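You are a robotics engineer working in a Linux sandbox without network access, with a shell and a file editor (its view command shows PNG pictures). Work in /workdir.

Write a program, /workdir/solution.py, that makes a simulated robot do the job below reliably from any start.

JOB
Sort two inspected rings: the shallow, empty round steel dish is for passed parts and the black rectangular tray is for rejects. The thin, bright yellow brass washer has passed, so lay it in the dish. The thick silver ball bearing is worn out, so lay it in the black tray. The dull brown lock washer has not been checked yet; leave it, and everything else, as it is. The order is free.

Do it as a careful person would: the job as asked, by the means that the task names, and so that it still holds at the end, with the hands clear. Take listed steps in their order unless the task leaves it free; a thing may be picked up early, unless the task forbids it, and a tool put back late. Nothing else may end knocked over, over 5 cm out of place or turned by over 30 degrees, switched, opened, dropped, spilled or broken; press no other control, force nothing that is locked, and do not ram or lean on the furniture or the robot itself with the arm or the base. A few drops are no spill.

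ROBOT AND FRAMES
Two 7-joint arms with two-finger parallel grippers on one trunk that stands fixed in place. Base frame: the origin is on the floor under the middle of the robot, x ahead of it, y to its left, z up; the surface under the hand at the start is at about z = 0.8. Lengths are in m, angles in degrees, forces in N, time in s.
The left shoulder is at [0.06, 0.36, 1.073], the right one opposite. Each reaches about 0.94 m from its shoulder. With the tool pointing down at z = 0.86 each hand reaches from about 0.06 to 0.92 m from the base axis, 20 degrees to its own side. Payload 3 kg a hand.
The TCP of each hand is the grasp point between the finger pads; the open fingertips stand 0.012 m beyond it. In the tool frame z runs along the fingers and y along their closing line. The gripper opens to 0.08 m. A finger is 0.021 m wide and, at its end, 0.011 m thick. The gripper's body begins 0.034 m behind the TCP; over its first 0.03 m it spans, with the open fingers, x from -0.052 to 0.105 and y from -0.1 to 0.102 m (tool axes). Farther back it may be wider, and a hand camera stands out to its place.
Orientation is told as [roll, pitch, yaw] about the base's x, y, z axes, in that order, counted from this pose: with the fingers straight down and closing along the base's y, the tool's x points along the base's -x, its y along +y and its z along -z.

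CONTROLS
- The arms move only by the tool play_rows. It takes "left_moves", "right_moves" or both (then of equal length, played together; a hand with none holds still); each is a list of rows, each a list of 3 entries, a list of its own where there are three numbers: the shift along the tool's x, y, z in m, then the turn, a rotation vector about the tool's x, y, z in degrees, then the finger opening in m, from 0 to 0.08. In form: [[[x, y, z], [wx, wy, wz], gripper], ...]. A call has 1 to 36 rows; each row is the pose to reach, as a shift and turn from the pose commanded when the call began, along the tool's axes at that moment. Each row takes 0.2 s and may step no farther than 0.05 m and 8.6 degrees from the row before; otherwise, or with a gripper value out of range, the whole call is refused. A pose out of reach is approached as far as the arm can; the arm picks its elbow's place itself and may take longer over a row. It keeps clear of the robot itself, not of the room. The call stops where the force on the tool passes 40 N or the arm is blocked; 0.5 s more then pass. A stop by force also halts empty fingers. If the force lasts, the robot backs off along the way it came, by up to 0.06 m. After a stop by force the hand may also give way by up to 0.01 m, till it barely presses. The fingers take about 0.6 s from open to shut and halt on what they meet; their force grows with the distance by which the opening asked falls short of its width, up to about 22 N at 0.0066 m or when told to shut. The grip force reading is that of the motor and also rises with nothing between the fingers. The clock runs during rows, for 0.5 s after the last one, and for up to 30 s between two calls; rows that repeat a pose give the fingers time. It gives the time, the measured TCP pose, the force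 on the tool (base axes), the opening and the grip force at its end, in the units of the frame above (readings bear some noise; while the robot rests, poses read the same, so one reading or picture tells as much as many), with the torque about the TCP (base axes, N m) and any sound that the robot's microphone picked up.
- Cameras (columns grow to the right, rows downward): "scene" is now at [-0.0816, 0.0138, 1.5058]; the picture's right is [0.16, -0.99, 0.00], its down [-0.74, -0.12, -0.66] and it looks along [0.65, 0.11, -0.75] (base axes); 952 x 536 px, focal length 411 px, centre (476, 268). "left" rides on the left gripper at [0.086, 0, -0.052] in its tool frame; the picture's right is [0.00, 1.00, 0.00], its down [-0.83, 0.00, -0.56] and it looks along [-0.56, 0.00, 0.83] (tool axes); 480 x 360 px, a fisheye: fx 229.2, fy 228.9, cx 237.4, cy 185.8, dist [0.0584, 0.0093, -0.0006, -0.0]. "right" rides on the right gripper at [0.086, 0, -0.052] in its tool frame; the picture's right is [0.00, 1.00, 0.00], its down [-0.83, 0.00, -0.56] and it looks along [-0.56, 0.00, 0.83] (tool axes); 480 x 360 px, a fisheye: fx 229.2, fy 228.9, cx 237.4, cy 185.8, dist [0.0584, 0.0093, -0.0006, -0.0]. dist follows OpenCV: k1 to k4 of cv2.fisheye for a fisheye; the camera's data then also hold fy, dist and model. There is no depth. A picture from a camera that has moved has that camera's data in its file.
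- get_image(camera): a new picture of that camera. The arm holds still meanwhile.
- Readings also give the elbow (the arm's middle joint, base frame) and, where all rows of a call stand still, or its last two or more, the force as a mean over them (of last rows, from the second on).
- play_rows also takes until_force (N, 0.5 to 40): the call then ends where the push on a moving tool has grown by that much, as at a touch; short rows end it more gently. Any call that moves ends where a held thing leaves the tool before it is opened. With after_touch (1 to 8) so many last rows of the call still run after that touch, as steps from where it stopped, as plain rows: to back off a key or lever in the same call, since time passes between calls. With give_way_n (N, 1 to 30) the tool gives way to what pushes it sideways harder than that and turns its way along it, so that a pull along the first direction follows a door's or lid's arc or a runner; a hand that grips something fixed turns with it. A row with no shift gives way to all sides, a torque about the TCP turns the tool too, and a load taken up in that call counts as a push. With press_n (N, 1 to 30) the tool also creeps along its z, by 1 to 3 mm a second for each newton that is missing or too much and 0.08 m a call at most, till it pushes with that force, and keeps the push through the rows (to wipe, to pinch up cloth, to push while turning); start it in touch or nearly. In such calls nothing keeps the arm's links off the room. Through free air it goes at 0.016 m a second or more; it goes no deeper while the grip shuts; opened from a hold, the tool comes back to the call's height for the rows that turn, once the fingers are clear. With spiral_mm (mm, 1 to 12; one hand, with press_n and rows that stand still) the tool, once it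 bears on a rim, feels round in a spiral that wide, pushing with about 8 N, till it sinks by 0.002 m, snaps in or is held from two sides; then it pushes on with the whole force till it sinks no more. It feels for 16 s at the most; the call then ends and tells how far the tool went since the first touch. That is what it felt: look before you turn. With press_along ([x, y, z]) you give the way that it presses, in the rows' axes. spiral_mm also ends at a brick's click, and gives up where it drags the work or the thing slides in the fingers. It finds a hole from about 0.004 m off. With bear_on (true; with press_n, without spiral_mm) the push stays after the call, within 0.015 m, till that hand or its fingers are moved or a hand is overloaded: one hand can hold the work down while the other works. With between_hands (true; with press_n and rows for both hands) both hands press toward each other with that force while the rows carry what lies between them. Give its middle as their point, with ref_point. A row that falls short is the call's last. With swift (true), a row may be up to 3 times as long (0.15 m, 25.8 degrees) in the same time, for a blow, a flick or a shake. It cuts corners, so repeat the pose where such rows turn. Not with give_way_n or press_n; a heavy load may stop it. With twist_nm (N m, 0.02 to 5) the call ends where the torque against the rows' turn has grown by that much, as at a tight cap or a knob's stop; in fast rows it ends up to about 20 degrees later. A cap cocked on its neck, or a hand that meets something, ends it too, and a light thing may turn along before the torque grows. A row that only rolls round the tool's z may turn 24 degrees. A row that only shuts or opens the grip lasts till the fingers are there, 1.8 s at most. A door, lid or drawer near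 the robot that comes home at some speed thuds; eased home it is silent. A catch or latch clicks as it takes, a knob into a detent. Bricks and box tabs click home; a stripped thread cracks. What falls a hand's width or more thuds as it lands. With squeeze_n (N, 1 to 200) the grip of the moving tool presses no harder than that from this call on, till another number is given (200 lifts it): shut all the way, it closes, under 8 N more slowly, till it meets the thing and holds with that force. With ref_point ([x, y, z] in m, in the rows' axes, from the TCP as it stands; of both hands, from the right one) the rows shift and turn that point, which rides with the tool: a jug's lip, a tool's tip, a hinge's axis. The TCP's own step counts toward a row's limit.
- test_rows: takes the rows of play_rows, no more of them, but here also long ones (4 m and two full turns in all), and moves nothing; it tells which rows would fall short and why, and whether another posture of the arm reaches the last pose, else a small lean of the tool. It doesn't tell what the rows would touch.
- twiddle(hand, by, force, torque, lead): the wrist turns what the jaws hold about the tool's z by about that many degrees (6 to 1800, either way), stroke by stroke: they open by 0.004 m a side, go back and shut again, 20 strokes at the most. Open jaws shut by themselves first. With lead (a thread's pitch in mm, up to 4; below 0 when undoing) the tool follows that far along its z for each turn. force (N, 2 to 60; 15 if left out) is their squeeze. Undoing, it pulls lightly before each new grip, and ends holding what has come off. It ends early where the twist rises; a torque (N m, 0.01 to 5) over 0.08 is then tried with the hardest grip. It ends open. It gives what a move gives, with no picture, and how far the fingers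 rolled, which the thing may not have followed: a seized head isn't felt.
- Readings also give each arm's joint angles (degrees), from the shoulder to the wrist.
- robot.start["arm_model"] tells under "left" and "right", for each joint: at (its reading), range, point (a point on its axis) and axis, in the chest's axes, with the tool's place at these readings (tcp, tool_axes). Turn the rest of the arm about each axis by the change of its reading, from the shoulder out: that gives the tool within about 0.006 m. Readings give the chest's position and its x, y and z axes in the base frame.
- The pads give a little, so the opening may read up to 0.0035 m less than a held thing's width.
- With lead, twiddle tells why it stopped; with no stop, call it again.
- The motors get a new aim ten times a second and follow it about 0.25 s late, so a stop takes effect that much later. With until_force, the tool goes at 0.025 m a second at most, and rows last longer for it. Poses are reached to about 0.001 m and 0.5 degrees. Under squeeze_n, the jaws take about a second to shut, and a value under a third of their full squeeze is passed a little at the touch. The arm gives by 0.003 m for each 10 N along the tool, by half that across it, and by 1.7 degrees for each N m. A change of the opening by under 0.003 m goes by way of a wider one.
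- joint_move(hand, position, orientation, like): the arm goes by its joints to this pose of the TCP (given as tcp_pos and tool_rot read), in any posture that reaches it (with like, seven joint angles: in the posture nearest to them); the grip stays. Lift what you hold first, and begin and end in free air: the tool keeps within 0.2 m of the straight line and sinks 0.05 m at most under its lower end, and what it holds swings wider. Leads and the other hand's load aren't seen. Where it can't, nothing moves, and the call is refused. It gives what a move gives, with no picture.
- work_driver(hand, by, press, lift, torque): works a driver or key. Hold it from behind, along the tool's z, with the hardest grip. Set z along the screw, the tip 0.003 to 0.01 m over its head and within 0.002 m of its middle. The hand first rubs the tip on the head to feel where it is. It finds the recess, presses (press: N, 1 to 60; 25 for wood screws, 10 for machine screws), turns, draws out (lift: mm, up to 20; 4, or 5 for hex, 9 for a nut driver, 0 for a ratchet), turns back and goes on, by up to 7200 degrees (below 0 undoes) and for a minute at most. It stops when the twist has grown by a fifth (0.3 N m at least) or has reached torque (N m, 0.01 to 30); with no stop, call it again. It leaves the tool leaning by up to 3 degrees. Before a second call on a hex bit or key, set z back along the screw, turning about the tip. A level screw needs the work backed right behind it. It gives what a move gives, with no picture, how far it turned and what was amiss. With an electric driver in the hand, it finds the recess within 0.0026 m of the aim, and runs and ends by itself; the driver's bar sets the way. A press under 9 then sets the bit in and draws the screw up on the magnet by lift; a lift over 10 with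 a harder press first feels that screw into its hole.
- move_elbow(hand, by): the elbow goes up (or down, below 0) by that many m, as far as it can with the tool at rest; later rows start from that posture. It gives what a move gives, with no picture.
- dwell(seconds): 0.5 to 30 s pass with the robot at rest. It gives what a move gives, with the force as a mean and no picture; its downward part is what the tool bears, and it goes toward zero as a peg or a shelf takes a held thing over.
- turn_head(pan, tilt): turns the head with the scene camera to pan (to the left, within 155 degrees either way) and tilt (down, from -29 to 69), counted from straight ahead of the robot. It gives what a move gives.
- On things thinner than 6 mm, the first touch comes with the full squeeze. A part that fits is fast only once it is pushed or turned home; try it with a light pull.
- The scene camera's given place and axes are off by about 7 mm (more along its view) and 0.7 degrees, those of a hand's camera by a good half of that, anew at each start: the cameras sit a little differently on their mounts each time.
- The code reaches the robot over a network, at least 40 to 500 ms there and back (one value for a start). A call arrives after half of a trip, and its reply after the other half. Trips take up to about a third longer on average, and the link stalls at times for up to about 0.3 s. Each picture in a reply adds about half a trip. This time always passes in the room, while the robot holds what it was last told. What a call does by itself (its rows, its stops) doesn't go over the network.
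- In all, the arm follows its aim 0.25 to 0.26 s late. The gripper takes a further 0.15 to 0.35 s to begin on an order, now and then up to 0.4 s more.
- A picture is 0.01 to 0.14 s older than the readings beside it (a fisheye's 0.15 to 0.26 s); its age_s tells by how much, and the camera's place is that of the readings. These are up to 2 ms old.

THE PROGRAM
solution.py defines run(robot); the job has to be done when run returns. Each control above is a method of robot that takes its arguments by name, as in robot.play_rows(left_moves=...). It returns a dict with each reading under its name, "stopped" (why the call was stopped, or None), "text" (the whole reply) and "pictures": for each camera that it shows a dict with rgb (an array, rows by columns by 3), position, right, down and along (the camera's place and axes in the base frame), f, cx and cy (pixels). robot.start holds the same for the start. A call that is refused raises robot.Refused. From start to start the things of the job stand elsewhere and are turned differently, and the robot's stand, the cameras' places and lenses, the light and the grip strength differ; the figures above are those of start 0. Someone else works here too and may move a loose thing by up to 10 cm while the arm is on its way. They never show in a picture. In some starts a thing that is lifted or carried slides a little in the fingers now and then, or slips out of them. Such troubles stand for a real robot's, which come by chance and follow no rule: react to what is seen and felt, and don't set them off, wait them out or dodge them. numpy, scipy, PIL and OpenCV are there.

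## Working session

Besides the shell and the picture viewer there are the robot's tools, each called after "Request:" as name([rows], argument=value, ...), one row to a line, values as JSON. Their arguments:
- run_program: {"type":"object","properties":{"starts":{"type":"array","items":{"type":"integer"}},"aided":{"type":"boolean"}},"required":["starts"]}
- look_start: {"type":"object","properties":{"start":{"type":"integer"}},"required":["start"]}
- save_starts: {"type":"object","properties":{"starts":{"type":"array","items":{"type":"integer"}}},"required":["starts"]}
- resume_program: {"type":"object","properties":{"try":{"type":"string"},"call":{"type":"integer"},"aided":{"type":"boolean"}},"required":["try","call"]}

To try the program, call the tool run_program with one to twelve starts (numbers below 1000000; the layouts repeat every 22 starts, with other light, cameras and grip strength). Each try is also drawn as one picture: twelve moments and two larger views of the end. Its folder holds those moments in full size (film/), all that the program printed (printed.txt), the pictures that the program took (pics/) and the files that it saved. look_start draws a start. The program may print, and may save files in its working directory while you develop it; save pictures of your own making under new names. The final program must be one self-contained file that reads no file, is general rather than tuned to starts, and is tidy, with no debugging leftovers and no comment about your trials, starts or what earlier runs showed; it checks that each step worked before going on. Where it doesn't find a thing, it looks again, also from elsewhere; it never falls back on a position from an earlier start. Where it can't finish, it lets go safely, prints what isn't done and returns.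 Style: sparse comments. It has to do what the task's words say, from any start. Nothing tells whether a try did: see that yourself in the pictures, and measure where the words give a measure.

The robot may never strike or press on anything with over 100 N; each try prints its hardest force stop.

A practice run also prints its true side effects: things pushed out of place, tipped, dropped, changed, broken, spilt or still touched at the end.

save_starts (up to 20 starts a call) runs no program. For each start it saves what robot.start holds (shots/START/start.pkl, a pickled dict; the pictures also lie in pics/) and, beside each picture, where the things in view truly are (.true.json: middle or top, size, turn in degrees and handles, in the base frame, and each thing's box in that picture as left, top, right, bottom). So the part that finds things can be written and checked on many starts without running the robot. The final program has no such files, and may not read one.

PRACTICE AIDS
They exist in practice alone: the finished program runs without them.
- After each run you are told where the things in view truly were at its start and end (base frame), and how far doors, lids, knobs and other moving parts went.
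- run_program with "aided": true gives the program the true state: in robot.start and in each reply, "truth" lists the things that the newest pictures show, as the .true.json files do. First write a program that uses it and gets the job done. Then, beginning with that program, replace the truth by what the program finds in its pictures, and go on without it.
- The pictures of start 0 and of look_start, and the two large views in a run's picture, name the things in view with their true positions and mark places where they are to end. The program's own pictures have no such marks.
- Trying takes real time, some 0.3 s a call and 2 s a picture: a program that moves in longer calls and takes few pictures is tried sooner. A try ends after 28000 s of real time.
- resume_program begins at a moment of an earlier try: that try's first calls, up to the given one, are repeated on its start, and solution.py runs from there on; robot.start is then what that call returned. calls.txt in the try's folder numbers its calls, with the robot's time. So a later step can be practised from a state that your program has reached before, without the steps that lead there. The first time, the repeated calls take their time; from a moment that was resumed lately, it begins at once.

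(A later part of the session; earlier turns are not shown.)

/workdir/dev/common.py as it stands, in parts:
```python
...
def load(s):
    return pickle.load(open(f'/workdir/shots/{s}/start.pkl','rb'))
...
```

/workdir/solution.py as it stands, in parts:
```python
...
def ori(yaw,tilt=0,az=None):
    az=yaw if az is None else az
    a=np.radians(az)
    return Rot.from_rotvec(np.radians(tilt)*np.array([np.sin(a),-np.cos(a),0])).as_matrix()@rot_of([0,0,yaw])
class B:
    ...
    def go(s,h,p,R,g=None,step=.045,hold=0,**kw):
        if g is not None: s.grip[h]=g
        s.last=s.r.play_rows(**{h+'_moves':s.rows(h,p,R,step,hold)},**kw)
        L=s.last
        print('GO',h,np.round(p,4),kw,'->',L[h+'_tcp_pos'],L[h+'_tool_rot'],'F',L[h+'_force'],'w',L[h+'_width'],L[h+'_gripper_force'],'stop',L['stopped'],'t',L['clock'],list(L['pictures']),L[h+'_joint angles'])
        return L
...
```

```bash
cd /workdir/runs/003_start1; ls . pics film | head -80; grep -v -E '^(left_|right_|chest|head|clock)' printed.txt | cut -c1-330; cat calls.txt | cut -c1-200 | head -10
```

```text
.:
calls.txt
film
film.png
pics
printed.txt
solution.py

film:
00_0s.png
01_6s.png
02_12s.png
03_12s.png
04_17s.png
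05_22s.png
06_28s.png
07_34s.png
08_40s.png
09_40s.png
10_47s.png
11_52s.png

pics:
000_left.json
000_left.png
000_right.json
000_right.png
000_scene.json
000_scene.png
GO left [0.35 0.4  1.1 ] {} -> [0.349, 0.3988, 1.0996] [-0.2, -0.1, -0.1] F [-0.7, -0.3, -0.2] w 0.08 0.1 stop None t 1.6 [] [-0.9, -50.1, -5.8, 156.8, -4.4, 73.1, -3.5]
GO right [ 0.552 -0.056  1.03 ] {} -> [0.5521, -0.0563, 1.0308] [0.0, 0.0, 0.0] F [0.6, 0.3, 0.3] w 0.0799 0.1 stop None t 3.9 [] [18.2, 7.6, 13.9, 115.3, -2.2, 57.4, 33.2]
right joints allow a turn about the tool's z of: [80.0, -240.0]
GO right [ 0.602 -0.056  0.92 ] {} -> [0.6023, -0.0557, 0.9215] [0.0, 0.0, 0.0] F [0.1, 0.2, 0.1] w 0.0799 0.0 stop None t 5.8 [] [18.2, 23.2, 11.8, 110.6, -6.3, 46.8, 33.5]
GO right [ 0.552 -0.056  0.86 ] {} -> [0.5518, -0.0564, 0.8566] [0.0, -0.1, 0.0] F [-0.9, -0.3, -0.7] w 0.0452 0.0 stop None t 6.8 [] [20.2, 23.9, 11.4, 121.3, -8.0, 35.3, 37.2]
GO right [ 0.552 -0.056  0.825] {} -> [0.5523, -0.0548, 0.8251] [0.0, 0.0, 0.0] F [0.0, 0.7, -0.4] w 0.0452 0.1 stop None t 7.7 [] [21.0, 28.0, 10.5, 120.6, -9.3, 32.1, 38.1]
[{'name': 'brass washer', 'centre': [0.552, -0.056, 0.801], 'size': [0.019, 0.019, 0.002], 'yaw': 25.0, 'tilt': 0, 'foot_top_z': [0.8, 0.802]}]
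GO right [ 0.552 -0.056  0.805] {'until_force': 3} -> [0.5513, -0.0558, 0.8118] [0.0, 0.0, 0.0] F [-1.5, -0.5, -0.1] w 0.0452 0.0 stop stopped in row 10 (right hand): the force on the tool changed by as much as was asked; the commanded pose now lies on the row's line, as far along as the tool got t 10.3 [] [21.3, 29.5, 10.0, 120
right joints allow a turn about the tool's z of: [120.0, -280.0]
stopped in row 10 (right hand): the force on the tool changed by as much as was asked; the commanded pose now lies on the row's line, as far along as the tool got
GO right [ 0.5513 -0.0558  0.8118] {} -> [0.5513, -0.0558, 0.812] [0.0, 0.0, 0.0] F [0.5, 0.0, 0.0] w 0.0174 24.7 stop None t 12.1 [] [21.3, 29.5, 10.1, 120.6, -9.7, 30.6, 38.4]
right joints allow a turn about the tool's z of: [120.0, -280.0]
GO right [ 0.5513 -0.0558  0.8318] {} -> [0.5503, -0.0569, 0.8305] [0.0, 0.0, 0.0] F [0.2, -0.5, -0.7] w 0.0174 24.6 stop None t 13.1 [] [20.8, 26.9, 10.6, 121.4, -9.0, 32.4, 37.9]
right joints allow a turn about the tool's z of: [120.0, -280.0]
[{'name': 'brass washer', 'centre': [0.549, -0.057, 0.819], 'size': [0.019, 0.019, 0.002], 'yaw': 13.0, 'tilt': 0, 'foot_top_z': [0.818, 0.82]}]
GO right [ 0.5513 -0.0558  0.8918] {} -> [0.5509, -0.0551, 0.8918] [0.0, 0.1, -0.1] F [-0.8, 0.4, -0.1] w 0.0174 24.4 stop None t 14.1 [] [19.8, 19.8, 12.2, 121.2, -6.4, 39.6, 36.3]
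right hand would fall short: row 7 (row 7: the arm is stretched; short by 0.009 m and 0.0 degrees; no clear posture reaches the last pose from here; it does with the tool turned by [27.0, -13.0, 0.0] degrees about the base axes)
GO right [ 0.831 -0.107  0.89 ] {} -> [0.8316, -0.1045, 0.8914] [0.2, -15.1, 18.2] F [0.5, 1.3, 0.6] w 0.0174 23.8 stop None t 16.1 [] [11.4, 53.9, 10.4, 67.5, -11.1, 44.4, 5.2]
GO right [ 0.831 -0.107  0.835] {} -> [0.8313, -0.1079, 0.8326] [-0.4, -14.9, 18.2] F [-1.1, 0.3, 0.6] w 0.0174 23.6 stop None t 17.2 [] [12.0, 59.2, 9.2, 66.7, -11.8, 40.1, 5.6]
GO right [ 0.831 -0.107  0.81 ] {'until_force': 3} -> [0.8319, -0.1085, 0.8184] [0.2, -14.9, 18.1] F [-0.1, 0.2, 0.2] w 0.0174 24.2 stop stopped in row 11 (right hand): the force on the tool changed by as much as was asked; the commanded pose now lies on the row's line, as far along as the tool got t 20.0 [] [11.8, 60.9, 9.3, 65
right joints allow a turn about the tool's z of: [130.0, -230.0]
stopped in row 11 (right hand): the force on the tool changed by as much as was asked; the commanded pose now lies on the row's line, as far along as the tool got
GO right [ 0.8319 -0.1085  0.8184] {} -> [0.8319, -0.1085, 0.8184] [0.2, -14.9, 18.1] F [-0.5, 0.0, 0.2] w 0.0453 0.1 stop None t 21.4 [] [11.8, 60.9, 9.3, 65.8, -11.5, 39.2, 5.2]
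GO right [ 0.8319 -0.1085  0.8984] {} -> [0.8289, -0.1097, 0.8972] [-0.4, -15.1, 18.3] F [0.0, -0.7, -0.2] w 0.0453 0.0 stop None t 22.3 [] [11.4, 52.2, 9.8, 69.6, -11.0, 43.9, 5.2]
[{'name': 'brass washer', 'centre': [0.834, -0.108, 0.805], 'size': [0.019, 0.019, 0.002], 'yaw': 31.0, 'tilt': 0, 'foot_top_z': [0.804, 0.806]}]
GO right [ 0.7819 -0.1085  1.0584] {} -> [0.7828, -0.1076, 1.0607] [0.2, -15.2, 18.1] F [-0.9, 0.5, 0.0] w 0.0453 0.0 stop None t 24.4 [] [10.3, 32.8, 12.0, 78.4, -8.2, 54.4, 5.3]
GO right [ 0.35 -0.4   1.1 ] {} -> [0.3543, -0.401, 1.0999] [-0.3, 0.2, 0.1] F [0.8, -0.2, 0.0] w 0.0453 0.0 stop None t 28.2 [] [-5.9, -48.4, -1.5, 156.0, -1.6, 72.6, -6.5]
GO left [ 0.465 -0.085  1.03 ] {} -> [0.4645, -0.0853, 1.0302] [0.1, 0.1, 0.0] F [0.3, -0.1, -0.5] w 0.08 0.1 stop None t 31.3 [] [18.1, 13.1, 31.6, 109.9, -8.0, 59.2, 53.1]
left joints allow a turn about the tool's z of: [290.0, -70.0]
GO left [ 0.515 -0.085  0.92 ] {} -> [0.5147, -0.0852, 0.9195] [0.0, 0.1, -0.1] F [-1.0, 0.7, 0.9] w 0.08 0.1 stop None t 32.5 [] [20.2, 27.9, 26.4, 106.7, -15.9, 49.2, 54.5]
GO left [ 0.465 -0.085  0.86 ] {} -> [0.4666, -0.088, 0.8599] [0.0, 0.1, 0.0] F [-0.6, -0.2, -0.5] w 0.0447 0.0 stop None t 33.9 [] [23.4, 29.4, 25.0, 114.7, -18.8, 39.9, 60.2]
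GO left [ 0.465 -0.085  0.825] {} -> [0.4645, -0.0838, 0.8254] [-0.1, -0.1, 0.0] F [0.1, -0.1, 0.7] w 0.0447 0.1 stop None t 34.7 [] [24.7, 32.7, 22.9, 115.4, -21.1, 35.8, 61.6]
[{'name': 'worn ball bearing', 'centre': [0.465, -0.085, 0.804], 'size': [0.032, 0.032, 0.009], 'yaw': 163.0, 'tilt': 0, 'foot_top_z': [0.8, 0.809]}, {'name': 'worn ball bearing inner race', 'centre': [0.465, -0.085, 0.804], 'moves': 'turns', 'axis': [0.0, 0.0, 1.0], 'pivot': [0.465, -0.085, 0.8], 'now': 0.0, 'shut_open': [0.0, 
GO left [ 0.465 -0.085  0.805] {'until_force': 3} -> [0.4643, -0.0835, 0.8122] [0.0, -0.2, 0.0] F [0.9, 0.5, 0.6] w 0.0447 0.0 stop stopped in row 9 (left hand): the force on the tool changed by as much as was asked; the commanded pose now lies on the row's line, as far along as the tool got t 37.1 [] [25.5, 34.1, 21.9, 115.2, -
left joints allow a turn about the tool's z of: [290.0, -110.0]
stopped in row 9 (left hand): the force on the tool changed by as much as was asked; the commanded pose now lies on the row's line, as far along as the tool got
GO left [ 0.4643 -0.0835  0.8122] {} -> [0.4647, -0.0827, 0.8122] [0.0, -0.2, 0.0] F [-0.9, 0.0, 0.3] w 0.0304 24.3 stop None t 38.5 [] [25.4, 34.1, 22.0, 115.3, -21.9, 34.5, 62.2]
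left joints allow a turn about the tool's z of: [290.0, -110.0]
GO left [ 0.4643 -0.0835  0.8322] {} -> [0.4648, -0.0834, 0.8312] [-0.2, 0.3, 0.0] F [0.1, -0.5, -0.5] w 0.0304 24.3 stop None t 39.6 [] [24.4, 32.0, 23.3, 115.4, -20.1, 36.5, 60.9]
left joints allow a turn about the tool's z of: [290.0, -110.0]
[{'name': 'worn ball bearing', 'centre': [0.465, -0.084, 0.823], 'size': [0.032, 0.032, 0.009], 'yaw': 164.0, 'tilt': 0, 'foot_top_z': [0.819, 0.828]}, {'name': 'worn ball bearing inner race', 'centre': [0.465, -0.084, 0.823], 'moves': 'turns', 'axis': [0.01, 0.0, 1.0], 'pivot': [0.465, -0.084, 0.819], 'now': 0.0, 'shut_open': [
GO left [ 0.4643 -0.0835  0.8922] {} -> [0.4628, -0.0816, 0.8912] [0.1, 0.1, 0.1] F [-0.5, 0.1, -0.8] w 0.0304 23.9 stop None t 40.6 [] [22.3, 24.8, 26.2, 116.3, -15.9, 42.5, 58.3]
every row is in reach
GO left [0.72  0.267 0.89 ] {} -> [0.7206, 0.2649, 0.8928] [0.1, -0.3, 0.3] F [-0.4, -0.6, 0.2] w 0.0304 24.1 stop None t 43.2 [] [-6.8, 33.6, 17.0, 99.7, -12.7, 48.4, 16.3]
GO left [0.72  0.267 0.835] {} -> [0.7196, 0.2664, 0.8354] [0.3, -0.1, -0.1] F [-0.5, 0.1, 0.3] w 0.0304 24.5 stop None t 44.1 [] [-5.6, 39.1, 15.2, 99.7, -14.4, 43.0, 16.9]
GO left [0.72  0.267 0.81 ] {'until_force': 3} -> [0.7205, 0.2673, 0.8162] [-0.2, -0.1, -0.1] F [-0.1, -0.3, 0.8] w 0.0304 24.1 stop stopped in row 12 (left hand): the force on the tool changed by as much as was asked; the commanded pose now lies on the row's line, as far along as the tool got t 47.1 [] [-5.5, 41.3, 14.9, 99.1, 
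left joints allow a turn about the tool's z of: [250.0, -140.0]
stopped in row 12 (left hand): the force on the tool changed by as much as was asked; the commanded pose now lies on the row's line, as far along as the tool got
GO left [0.7205 0.2673 0.8162] {} -> [0.7205, 0.2673, 0.8161] [-0.2, -0.1, -0.1] F [0.1, -0.2, -0.5] w 0.0458 0.0 stop None t 48.5 [] [-5.5, 41.3, 14.9, 99.1, -14.5, 41.3, 16.7]
GO left [0.7205 0.2673 0.8962] {} -> [0.7215, 0.2682, 0.8953] [0.1, 0.5, -0.1] F [-0.6, -0.6, -0.9] w 0.0458 0.1 stop None t 49.4 [] [-6.5, 33.6, 16.4, 98.7, -11.8, 49.9, 15.0]
[{'name': 'worn ball bearing', 'centre': [0.721, 0.267, 0.808], 'size': [0.032, 0.032, 0.009], 'yaw': 164.0, 'tilt': 0, 'foot_top_z': [0.804, 0.813]}, {'name': 'worn ball bearing inner race', 'centre': [0.721, 0.267, 0.808], 'moves': 'turns', 'axis': [0.0, 0.0, 1.0], 'pivot': [0.721, 0.267, 0.804], 'now': 0.0, 'shut_open': [0.0,
GO left [0.6705 0.2673 1.0562] {} -> [0.6699, 0.2669, 1.0575] [0.2, -0.3, 0.0] F [0.4, 1.9, -0.1] w 0.0458 0.0 stop None t 50.8 [] [-8.8, 13.0, 19.0, 104.5, -5.0, 63.1, 12.0]
1 1.6 s play_rows
2 3.9 s play_rows
3 5.8 s play_rows
4 6.8 s play_rows
5 7.7 s play_rows
6 10.3 s play_rows
7 12.1 s play_rows
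8 13.1 s play_rows
9 14.1 s play_rows
10 14.1 s test_rows
```

View /workdir/runs/003_start1/film.png

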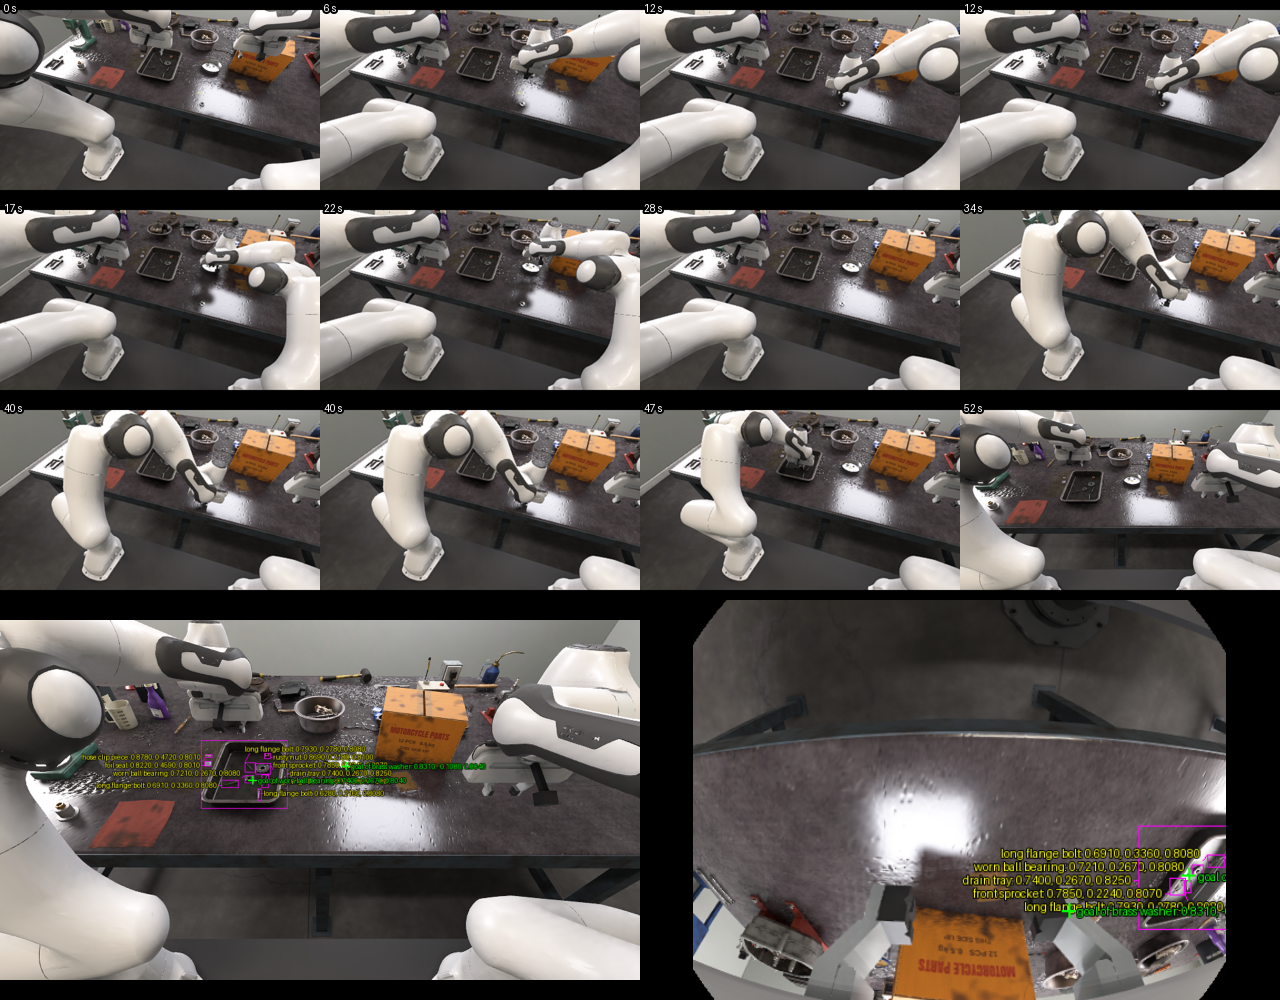

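```bash
cd /workdir; df -h . | tail -1; sed -n '1,/^def run/p' solution.py | head -n -1 > dev/lib0.py; cat dev/lib0.py > solution.py; cat >> solution.py <<'E'
def run(robot):
    b=B(robot)
    b.go('left',[.5,.2,1.02],ori(0),g=.04,hold=2)
    b.go('right',[.5,-.15,1.1],ori(60),hold=2)
    b.go('right',[.5,-.08,1.12],ori(90,56),hold=3)
    robot.get_image(camera='right')
    b.go('left',[.5,.2,1.02],ori(-90),hold=2)
    robot.get_image(camera='right')
    b.go('left',[.5,.2,1.02],ori(-180),hold=2)
    robot.get_image(camera='right')
    b.go('left',[.5,.12,1.02],ori(-180),hold=2)
    r=robot.get_image(camera='right')
    print(r.keys(), r['text'])
    b.go('left',[.5,.12,1.02],ori(-90),hold=2)
    b.go('left',[.5,.12,1.02],ori(0),hold=2)
    robot.get_image(camera='right')
    robot.get_image(camera='scene')
E
```

```text
/dev/vda        252G  1.6G   80G   2% /
```

Request:
run_program(starts=[1], aided=true)

```text
start 1: the program ran to its end; ended at 22 s after 14 calls; force stops 0; side effects: none; picture: runs/004_start1/film.png
truly, at the start (base frame, m): brass washer middle [0.552, -0.056, 0.801], turned 25.0 degrees; soak dish top [0.831, -0.107, 0.804], turned 162.0 degrees; worn ball bearing middle [0.465, -0.085, 0.804], turned 163.0 degrees; drain tray top [0.74, 0.267, 0.804], turned -90.0 degrees; cardboard scrap middle [0.718, -0.335, 0.802]; long flange bolt middle [0.628, 0.216, 0.808], turned 6.0 degrees; worn ball bearing inner race middle [0.465, -0.085, 0.804], turned to 0.0 degrees (shut 0.0, open 360.0); long flange bolt middle [0.691, 0.336, 0.808], turned -66.0 degrees; left carton flap middle [0.958, -0.337, 1.017], turned to -0.0 degrees (shut 0.0, open 190.0); long flange bolt middle [0.709, 0.206, 0.808], turned -9.0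 degrees; clean steel dish middle [0.831, -0.107, 0.818], turned 162.0 degrees; drain tray middle [0.74, 0.267, 0.825], turned -90.0 degrees; right carton flap middle [0.919, -0.487, 1.017], turned to -0.0 degrees (shut 0.0, open 190.0); front sprocket middle [0.785, 0.224, 0.807], turned -88.0 degrees; parts carton middle [0.939, -0.412, 0.907], turned 166.0 degrees; long flange bolt middle [0.793, 0.278, 0.808], turned 41.0 degrees
truly, at the end (base frame, m): brass washer middle [0.552, -0.056, 0.801], turned 25.0 degrees; soak dish top [0.831, -0.107, 0.804], turned 162.0 degrees; worn ball bearing middle [0.465, -0.085, 0.804], turned 163.0 degrees; drain tray top [0.74, 0.267, 0.804], turned -90.0 degrees; long flange bolt middle [0.628, 0.216, 0.808], turned 6.0 degrees; worn ball bearing inner race middle [0.465, -0.085, 0.804], turned to 0.0 degrees (shut 0.0, open 360.0); long flange bolt middle [0.709, 0.206, 0.808], turned -9.0 degrees; lock washer middle [0.75, 0.05, 0.801], turned -90.0 degrees; drain tray middle [0.74, 0.267, 0.825], turned -90.0 degrees; long flange bolt middle [0.691, 0.336, 0.808], turned -66.0 degrees; front sprocket middle [0.785, 0.224, 0.807], turned -88.0 degrees; long flange bolt middle [0.793, 0.278, 0.808], turned 41.0 degrees; rusty nut middle [0.869, 0.218, 0.81], turned -88.0 degrees
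truly, parts that move: worn ball bearing inner race turns from 0 (shut) to 360 (open) degrees: 0 at the start, 0 to 0 on the way, 0 at the end; left carton flap turns from 0 (shut) to 190 (open) degrees: -0 at the start, -0 to -0 on the way, -0 at the end; right carton flap turns from 0 (shut) to 190 (open) degrees: -0 at the start, -0 to -0 on the way, -0 at the end
GO left [0.5  0.2  1.02] {} -> [0.5003, 0.199, 1.0203] [0.0, 0.0, 0.0] F [0.4, -0.6, 0.0] w 0.0401 0.1 stop None t 1.6 [] [8.7, -10.0, 11.2, 137.8, 2.5, 52.1, 18.2]
GO right [ 0.5  -0.15  1.1 ] {} -> [0.5005, -0.1501, 1.0998] [-0.3, -0.1, 59.9] F [0.0, -0.5, 0.6] w 0.0799 0.1 stop None t 4.2 [] [15.7, -11.7, 9.3, 127.3, 1.9, 64.0, -35.9]
GO right [ 0.5  -0.08  1.12] {} -> [0.4991, -0.0793, 1.121] [0.4, -56.0, 89.6] F [-0.6, -0.8, 0.7] w 0.0799 0.1 stop None t 7.0 [] [29.6, -13.1, -9.4, 135.6, 65.9, 55.9, -109.1]
GO left [0.5  0.2  1.02] {} -> [0.4992, 0.2004, 1.02] [-0.1, 0.0, -89.8] F [-0.6, -0.1, 0.4] w 0.0401 0.1 stop None t 10.4 [] [15.9, -10.0, 4.0, 138.0, 0.9, 52.2, -70.6]
GO left [0.5  0.2  1.02] {} -> [0.4997, 0.2004, 1.0198] [-0.1, 0.1, 179.8] F [0.3, -0.3, 0.0] w 0.0401 0.0 stop None t 13.9 [] [23.1, -10.0, -3.1, 138.1, -0.9, 51.8, -159.6]
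GO left [0.5  0.12 1.02] {} -> [0.4993, 0.1206, 1.0221] [-0.1, 0.1, 179.8] F [0.8, -1.3, 0.2] w 0.0401 0.0 stop None t 15.3 [] [26.9, -4.8, 1.8, 131.8, 0.0, 52.8, -151.5]
dict_keys(['stopped', 'text', 'taken', 'truth', 'pictures']) taken
GO left [0.5  0.12 1.02] {} -> [0.502, 0.1197, 1.0177] [-0.2, -0.1, -89.9] F [-1.0, 0.5, 0.3] w 0.0401 0.0 stop None t 18.8 [] [23.2, -3.9, 5.2, 131.5, 0.7, 52.5, -61.9]
GO left [0.5  0.12 1.02] {} -> [0.4995, 0.1194, 1.0198] [-0.2, -0.1, 0.2] F [-0.3, 0.4, 0.4] w 0.0401 0.1 stop None t 22.1 [] [19.7, -4.6, 8.9, 132.0, 1.0, 52.4, 28.1]
```

```bash
cd /workdir/dev; ls ../runs/004_start1/pics; cat > geo.py <<'E'
import numpy as np, cv2, json
def project(pic, pts):
    d=np.asarray(pts,float)-pic['position']
    x,y,z=d@np.array(pic['right']),d@np.array(pic['down']),d@np.array(pic['along'])
    if 'dist' in pic:
        r=np.hypot(x,y)+1e-9; t=np.arctan2(r,z); k=pic['dist']; t2=t*t
        s=t*(1+t2*(k[0]+t2*(k[1]+t2*(k[2]+t2*k[3]))))/r
    else: s=1/np.maximum(z,1e-3)
    return pic['cx']+pic['f']*x*s, pic['cy']+pic.get('fy',pic['f'])*y*s
def loadpic(base):
    p=json.load(open(base+'.json')); p['rgb']=cv2.imread(base+'.png')[:,:,::-1].copy(); return p
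E
python3 - <<'E'
import glob
from geo import *
fs=sorted(glob.glob('../runs/004_start1/pics/*right.png'))[1:]
out=[]
for f,y in zip(fs,[.2,.2,.2,.12,.12]):
    p=loadpic(f[:-4])
    X,Z=np.meshgrid(np.arange(-.2,.2,.001),np.arange(.33,-.03,-.001))
    u,v=project(p,np.stack([.5+X,y+0*X,1.02+Z],-1))
    im=cv2.remap(p['rgb'][:,:,::-1],u.astype('f4'),v.astype('f4'),cv2.INTER_CUBIC)
    im=cv2.resize(im,None,fx=1.5,fy=1.5)
    for k in range(0,400,50): cv2.line(im,(int(k*1.5),0),(int(k*1.5),600),(0,255,0),1)
    for k in range(30,360,50): cv2.line(im,(0,int(k*1.5)),(600,int(k*1.5)),(0,255,0),1)
    out.append(im)
out.append(out[0]*0)
cv2.imwrite('h.png',np.vstack([np.hstack(out[:3]),np.hstack(out[3:])]))
E
```

```text
000_left.json
000_left.png
000_right.json
000_right.png
000_scene.json
000_scene.png
005_right.json
005_right.png
007_right.json
007_right.png
010_right.json
010_right.png
012_right.json
012_right.png
016_right.json
016_right.png
017_scene.json
017_scene.png
```

View /workdir/dev/h.png

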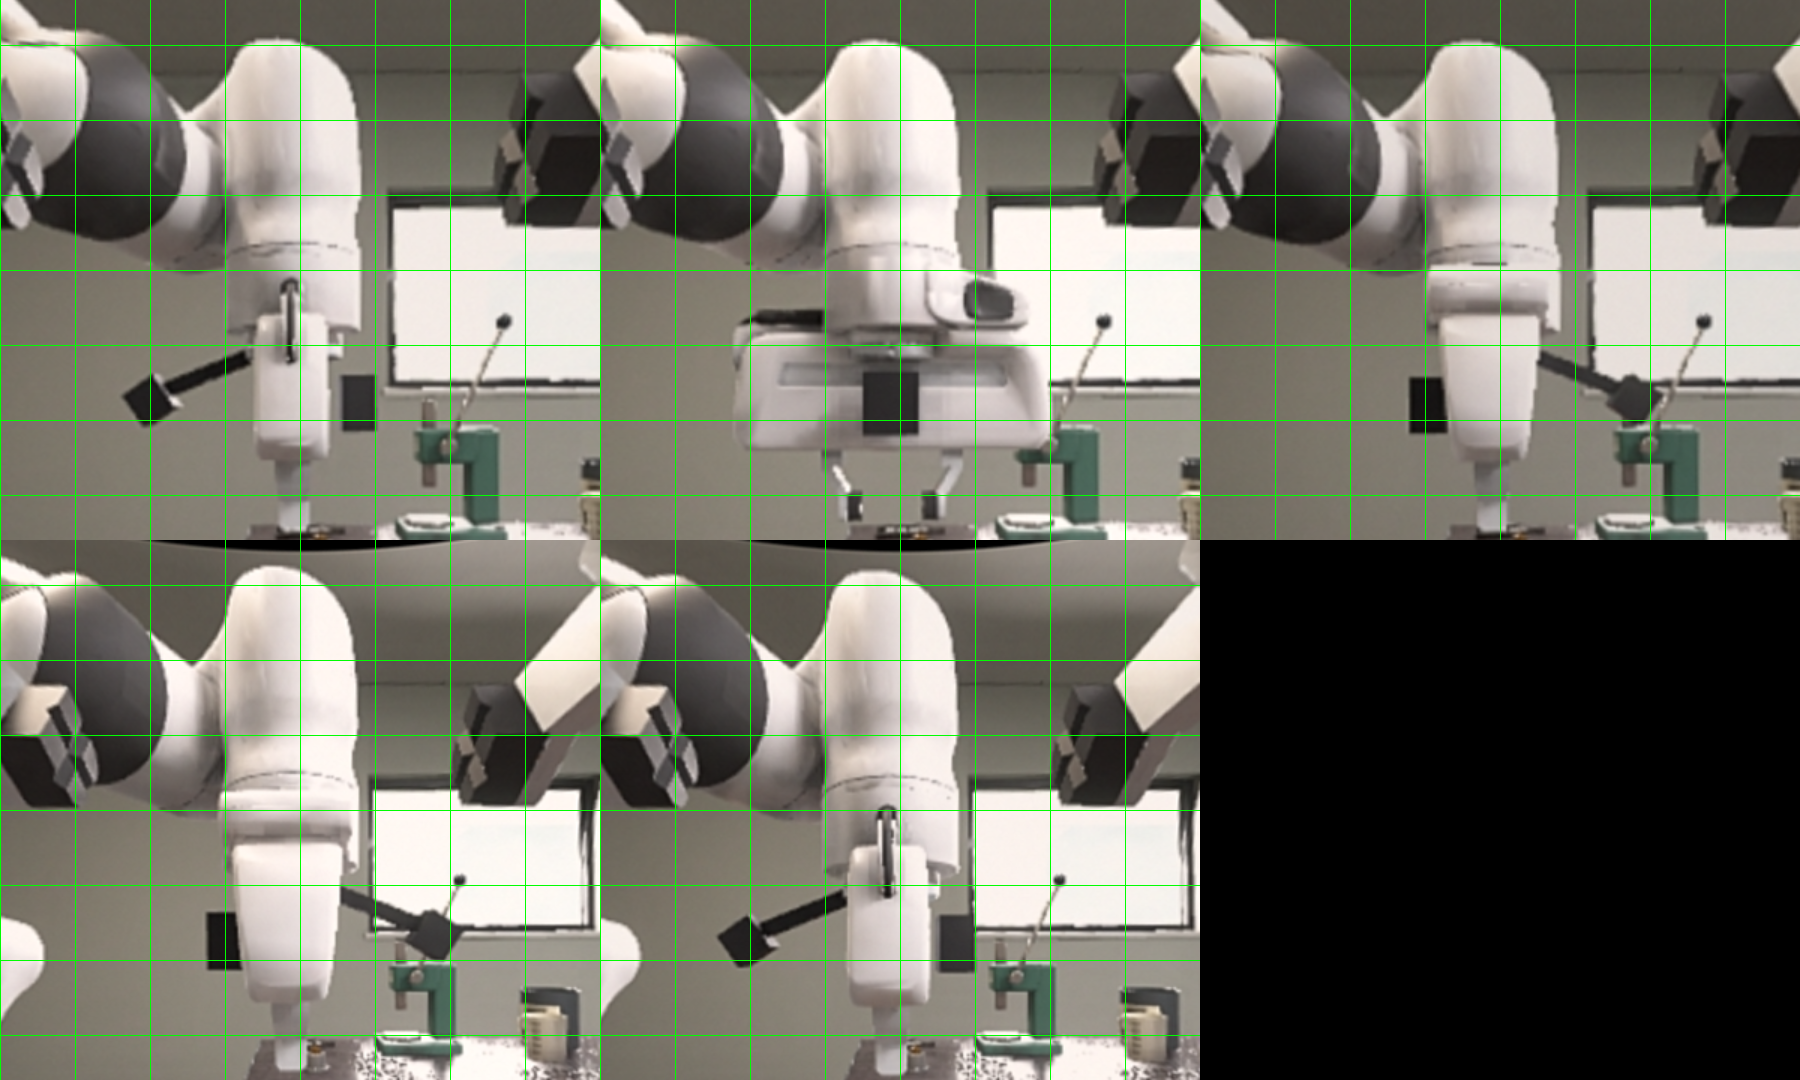

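```bash
cd /workdir; cat > dev/collect.py <<'E'
import pickle, cv2
import numpy as np
from scipy.spatial.transform import Rotation as Rot
TABLE=.8
DOWN=np.diag([-1.,1.,-1.])
SHOULDER={'left':np.array([.06,.36,1.073]),'right':np.array([.06,-.36,1.073])}
SIDE={'left':1,'right':-1}
OTHER={'left':'right','right':'left'}
def azimuth(hand,p):
    d=np.asarray(p)[:2]-SHOULDER[hand][:2]
    return np.degrees(np.arctan2(d[1],d[0]))
def orient(yaw,tilt=0.,toward=0.):
    a=np.radians(toward)
    lean=Rot.from_rotvec(np.radians(tilt)*np.array([np.sin(a),-np.cos(a),0]))
    return (lean*Rot.from_euler('z',yaw,degrees=True)).as_matrix()@DOWN
def wrist(hand,p,R):
    back=p-.207*R[:,2]
    out=back-SHOULDER[hand]; out=out-R[:,2]*(out@R[:,2])
    return back-.088*out/np.linalg.norm(out)
def stretch(hand,p,R): return np.linalg.norm(wrist(hand,p,R)-SHOULDER[hand])
BOXES=np.array([[[-.03,-.103,-.15],[.03,.103,-.034]],[[0,-.02,-.1],[.108,.02,-.045]],[[-.055,-.02,-.1],[0,.02,-.045]],[[-.05,-.05,-.3],[.05,.05,-.1]]])
def gap(hand,p,R,w,pts):
    q=(pts-p)@R
    boxes=list(BOXES)+[np.array([[-.011,-w/2-.012,-.01],[.011,w/2+.012,.012]]),np.array([[-.011,-w/2-.028,-.034],[.011,w/2+.028,-.01]])]
    d=min(np.linalg.norm(np.maximum(np.maximum(lo-q,q-hi),0),axis=1).min() for lo,hi in boxes)
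    return d
class Job:
    def __init__(s,robot):
        s.r=robot; s.last=robot.start; s.grip={'left':.08,'right':.08}; s.log=[]; s.known={}
        s.note(robot.start)
        for c,p in robot.start['pictures'].items(): s.keep('start',c,p)
    def note(s,L):
        for t in L.get('truth',[]):
            c=t.get('centre',t.get('top')); n=t['name']+('_top' if 'top' in t else '')
            if 'bolt' in n or 'race' in n: continue
            if n in s.known:
                o=s.known[n]; o=o.get('centre',o.get('top'))
                if np.linalg.norm(np.array(o)-c)>.004 and not (n==getattr(s,'held',None)): print('MOVED',n,o,c,t.get('tilt'),t.get('yaw'),'t',s.last['clock'])
            s.known[n]=t
        s.truth=L.get('truth')
    def at(s,n): t=s.known[n]; return np.array(t.get('centre',t.get('top')))
    def keep(s,tag,c,p):
        p=dict(p); p['png']=cv2.imencode('.png',p.pop('rgb'))[1].tobytes()
        s.log.append(dict(tag=tag,cam=c,pic=p,known=dict(s.known),truth=s.truth,read={k:v for k,v in s.last.items() if k.startswith(('left_','right_','clock'))}))
    def look(s,c,tag):
        L=s.r.get_image(camera=c); s.note(L); s.keep(tag,c,L['pictures'][c])
    def pose(s,h): return np.array(s.last[h+'_tcp_pos']),Rot.from_euler('xyz',s.last[h+'_tool_rot'],degrees=True).as_matrix()@DOWN
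    def play(s,goals,step=.035,hold=1,ease=True,**kw):
        D={}
        for h,(p,R) in goals.items():
            p0,Ra=s.pose(h)
            D[h]=(Ra.T@(np.array(p)-p0),Rot.from_matrix(Ra.T@R).as_rotvec(degrees=True))
        n=max(max(np.linalg.norm(d)/step,np.linalg.norm(w)/8) for d,w in D.values())
        n=int(max(1,np.ceil(n)))
        v=np.r_[.3,.7,np.ones(n-1),.7,.35,.1] if ease else np.ones(n)
        f=np.r_[np.cumsum(v)/v.sum(),np.ones(hold)]
        L=s.last=s.r.play_rows(**{h+'_moves':[[list(d*k),list(w*k),s.grip[h]] for k in f] for h,(d,w) in D.items()},**kw)
        s.note(L)
        for h,(p,R) in goals.items():
            print('GO',h,np.round(p,4),kw,'err',np.round(1000*(s.pose(h)[0]-p),1),L[h+'_tool_rot'],'w',L[h+'_width'],'t',L['clock'],L['stopped'] and L['stopped'][:110])
        return L
    def go(s,h,p,R,**kw): return s.play({h:(np.array(p,float),R)},**kw)
    def obstacles(s):
        a=np.linspace(0,2*np.pi,60); d=s.at('soak dish_top')
        P=[np.c_[d[0]+r*np.cos(a),d[1]+r*np.sin(a),z+0*a] for r in (.067,.083) for z in(.81,.825,.836)]
        t=s.known['drain tray']; Rz=Rot.from_euler('z',t['yaw'],degrees=True)
        def rect(c,Rz,hx,hy,z):
            u=np.linspace(-1,1,30); o=np.ones(30)
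            return Rz.apply(np.c_[np.r_[u,u,o,-o]*hx,np.r_[o,-o,u,u]*hy,np.zeros(120)])+[c[0],c[1],z]
        P+=[rect(t['centre'],Rz,.135+m,.175+m,z) for m in(-.02,.005) for z in(.81,.83,.85)]
        if 'parts carton' in s.known: c=s.at('parts carton')
        elif 'cardboard scrap' in s.known: c=s.at('cardboard scrap')+[.221,-.077,0]
        else: c=[.939,-.462,0]
        P+=[rect(c,Rot.from_euler('z',166,degrees=True),.13,.17,z) for z in np.arange(.82,1.03,.02)]
        return np.vstack(P)
    def best(s,h,p,w,tilts,pts,pref):
        az=azimuth(h,p); out=[]
        for tilt in tilts:
            for rel in range(-90,181,15):
                yaw=az-SIDE[h]*rel
                R=orient(yaw,tilt,az); q=p+[0,0,.0105*np.sin(np.radians(tilt))]
                if not .25<stretch(h,q,R)<.703: continue
                g=gap(h,q,R,w,pts)
                out.append((max(0,.009-g)*1e5+tilt*2+abs(yaw-pref)*.2,yaw,tilt,g))
        return min(out) if out else (1e9,0,0,0)
    def turn(s,h,p,yaw,tilt=0,**kw):
        R=orient(yaw,tilt,azimuth(h,p)); p0,Ra=s.pose(h)
        if abs(yaw-s.yaw[h])>120:
            s.go(h,(p0+p)/2,orient((yaw+s.yaw[h])/2,tilt/2,azimuth(h,p)),**kw)
        s.yaw[h]=yaw
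        return s.go(h,p,R,**kw)
    def survey(s,tag):
        s.play({h:(np.r_[s.pose(h)[0][:2],1.09],s.pose(h)[1]) for h in SIDE})
        s.play({h:(np.array([.6,.17*SIDE[h],1.09]),DOWN) for h in SIDE})
        for h in SIDE: s.look(h,tag)
        s.play({h:(np.array([.36,.2*SIDE[h],1.07]),DOWN) for h in SIDE})
        for h in SIDE: s.look(h,tag)
        s.play({h:(np.array([.36,.46*SIDE[h],1.09]),DOWN) for h in SIDE})
        s.last=s.r.turn_head(pan=0,tilt=45)
        s.look('scene',tag)
    def run(s):
        s.yaw={'left':0,'right':0}
        s.survey('survey')
        for name,w,box in (('brass washer',.04,'soak dish_top'),('worn ball bearing',.055,'drain tray_top')):
          for attempt in range(3):
            pts=s.obstacles()
            p=np.r_[s.at(name)[:2],.812]; g=np.r_[s.at(box)[:2],.816]
            if np.linalg.norm(p[:2]-g[:2])<.06: break
            opts=[]
            for h in SIDE:
                a=s.best(h,p,w,[0],pts,azimuth(h,p)*.5); b=s.best(h,g,w,[0,5,10,15,20,25],pts,a[1])
                opts.append((a[0]+b[0],h,a,b))
            print(name,opts)
            _,h,a,b=min(opts)
            s.grip[h]=w
            s.turn(h,np.r_[p[:2],1.0],a[1])
            s.look(h,'high')
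            s.turn(h,np.r_[p[:2],.92],a[1]); s.look(h,'hover')
            for k in range(3):
                p=np.r_[s.at(name)[:2],.812]; a=s.best(h,p,w,[0],s.obstacles(),a[1])
                if np.linalg.norm(s.pose(h)[0][:2]-p[:2])>.01: s.turn(h,np.r_[p[:2],.92],a[1]); s.look(h,'hover')
                s.turn(h,np.r_[p[:2],.835],a[1]); s.look(h,'low')
                if np.linalg.norm(s.at(name)[:2]-p[:2])<.004: break
                s.turn(h,np.r_[p[:2],.92],a[1])
            R=orient(a[1])
            s.go(h,np.r_[p[:2],.819],R)
            s.go(h,np.r_[p[:2],.806],R,step=.002,ease=False,hold=0,until_force=3); s.look(h,'touch')
            s.grip[h]=0; s.held=name
            s.go(h,s.pose(h)[0],R,ease=False,hold=2)
            s.go(h,np.r_[p[:2],.885],R,step=.02); s.look(h,'held')
            if s.last[h+'_width']>.01:
                g=np.r_[s.at(box)[:2],.816]; b=s.best(h,g,w,[0,5,10,15,20,25],s.obstacles(),a[1])
                s.turn(h,np.r_[g[:2],.9],b[1],b[2]); s.look(h,'over'); s.look('scene','over')
            if s.last[h+'_width']>.01:
                g=np.r_[s.at(box)[:2],.816]; b=s.best(h,g,w,[0,5,10,15,20,25],s.obstacles(),a[1])
                s.turn(h,np.r_[g[:2],.9],b[1],b[2])
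                s.turn(h,np.r_[g[:2],.83],b[1],b[2]); R=s.pose(h)[1]
                s.go(h,np.r_[g[:2],.81],R,step=.002,ease=False,hold=0,until_force=3)
                s.grip[h]=w-.008
                s.go(h,s.pose(h)[0],R,ease=False,hold=2)
                s.held=None
                s.turn(h,np.r_[g[:2],.9],b[1],b[2]); s.look(h,'placed')
            else: print('LOST',s.last['text'][-300:]); s.held=None; s.look(h,'lost')
            p=s.pose(h)[0]
            s.go(h,np.r_[SHOULDER[h][:2]+(p[:2]-SHOULDER[h][:2])*.92,1.07],s.pose(h)[1])
            s.look(h,'after')
            s.turn(h,np.array([.36,.46*SIDE[h],1.09]),0)
            s.look('scene','after')
def run(robot):
    j=Job(robot)
    try: j.run()
    finally: pickle.dump(j.log,open('log.pkl','wb'))
E
cp dev/collect.py solution.py
```

```text
(no output)
```

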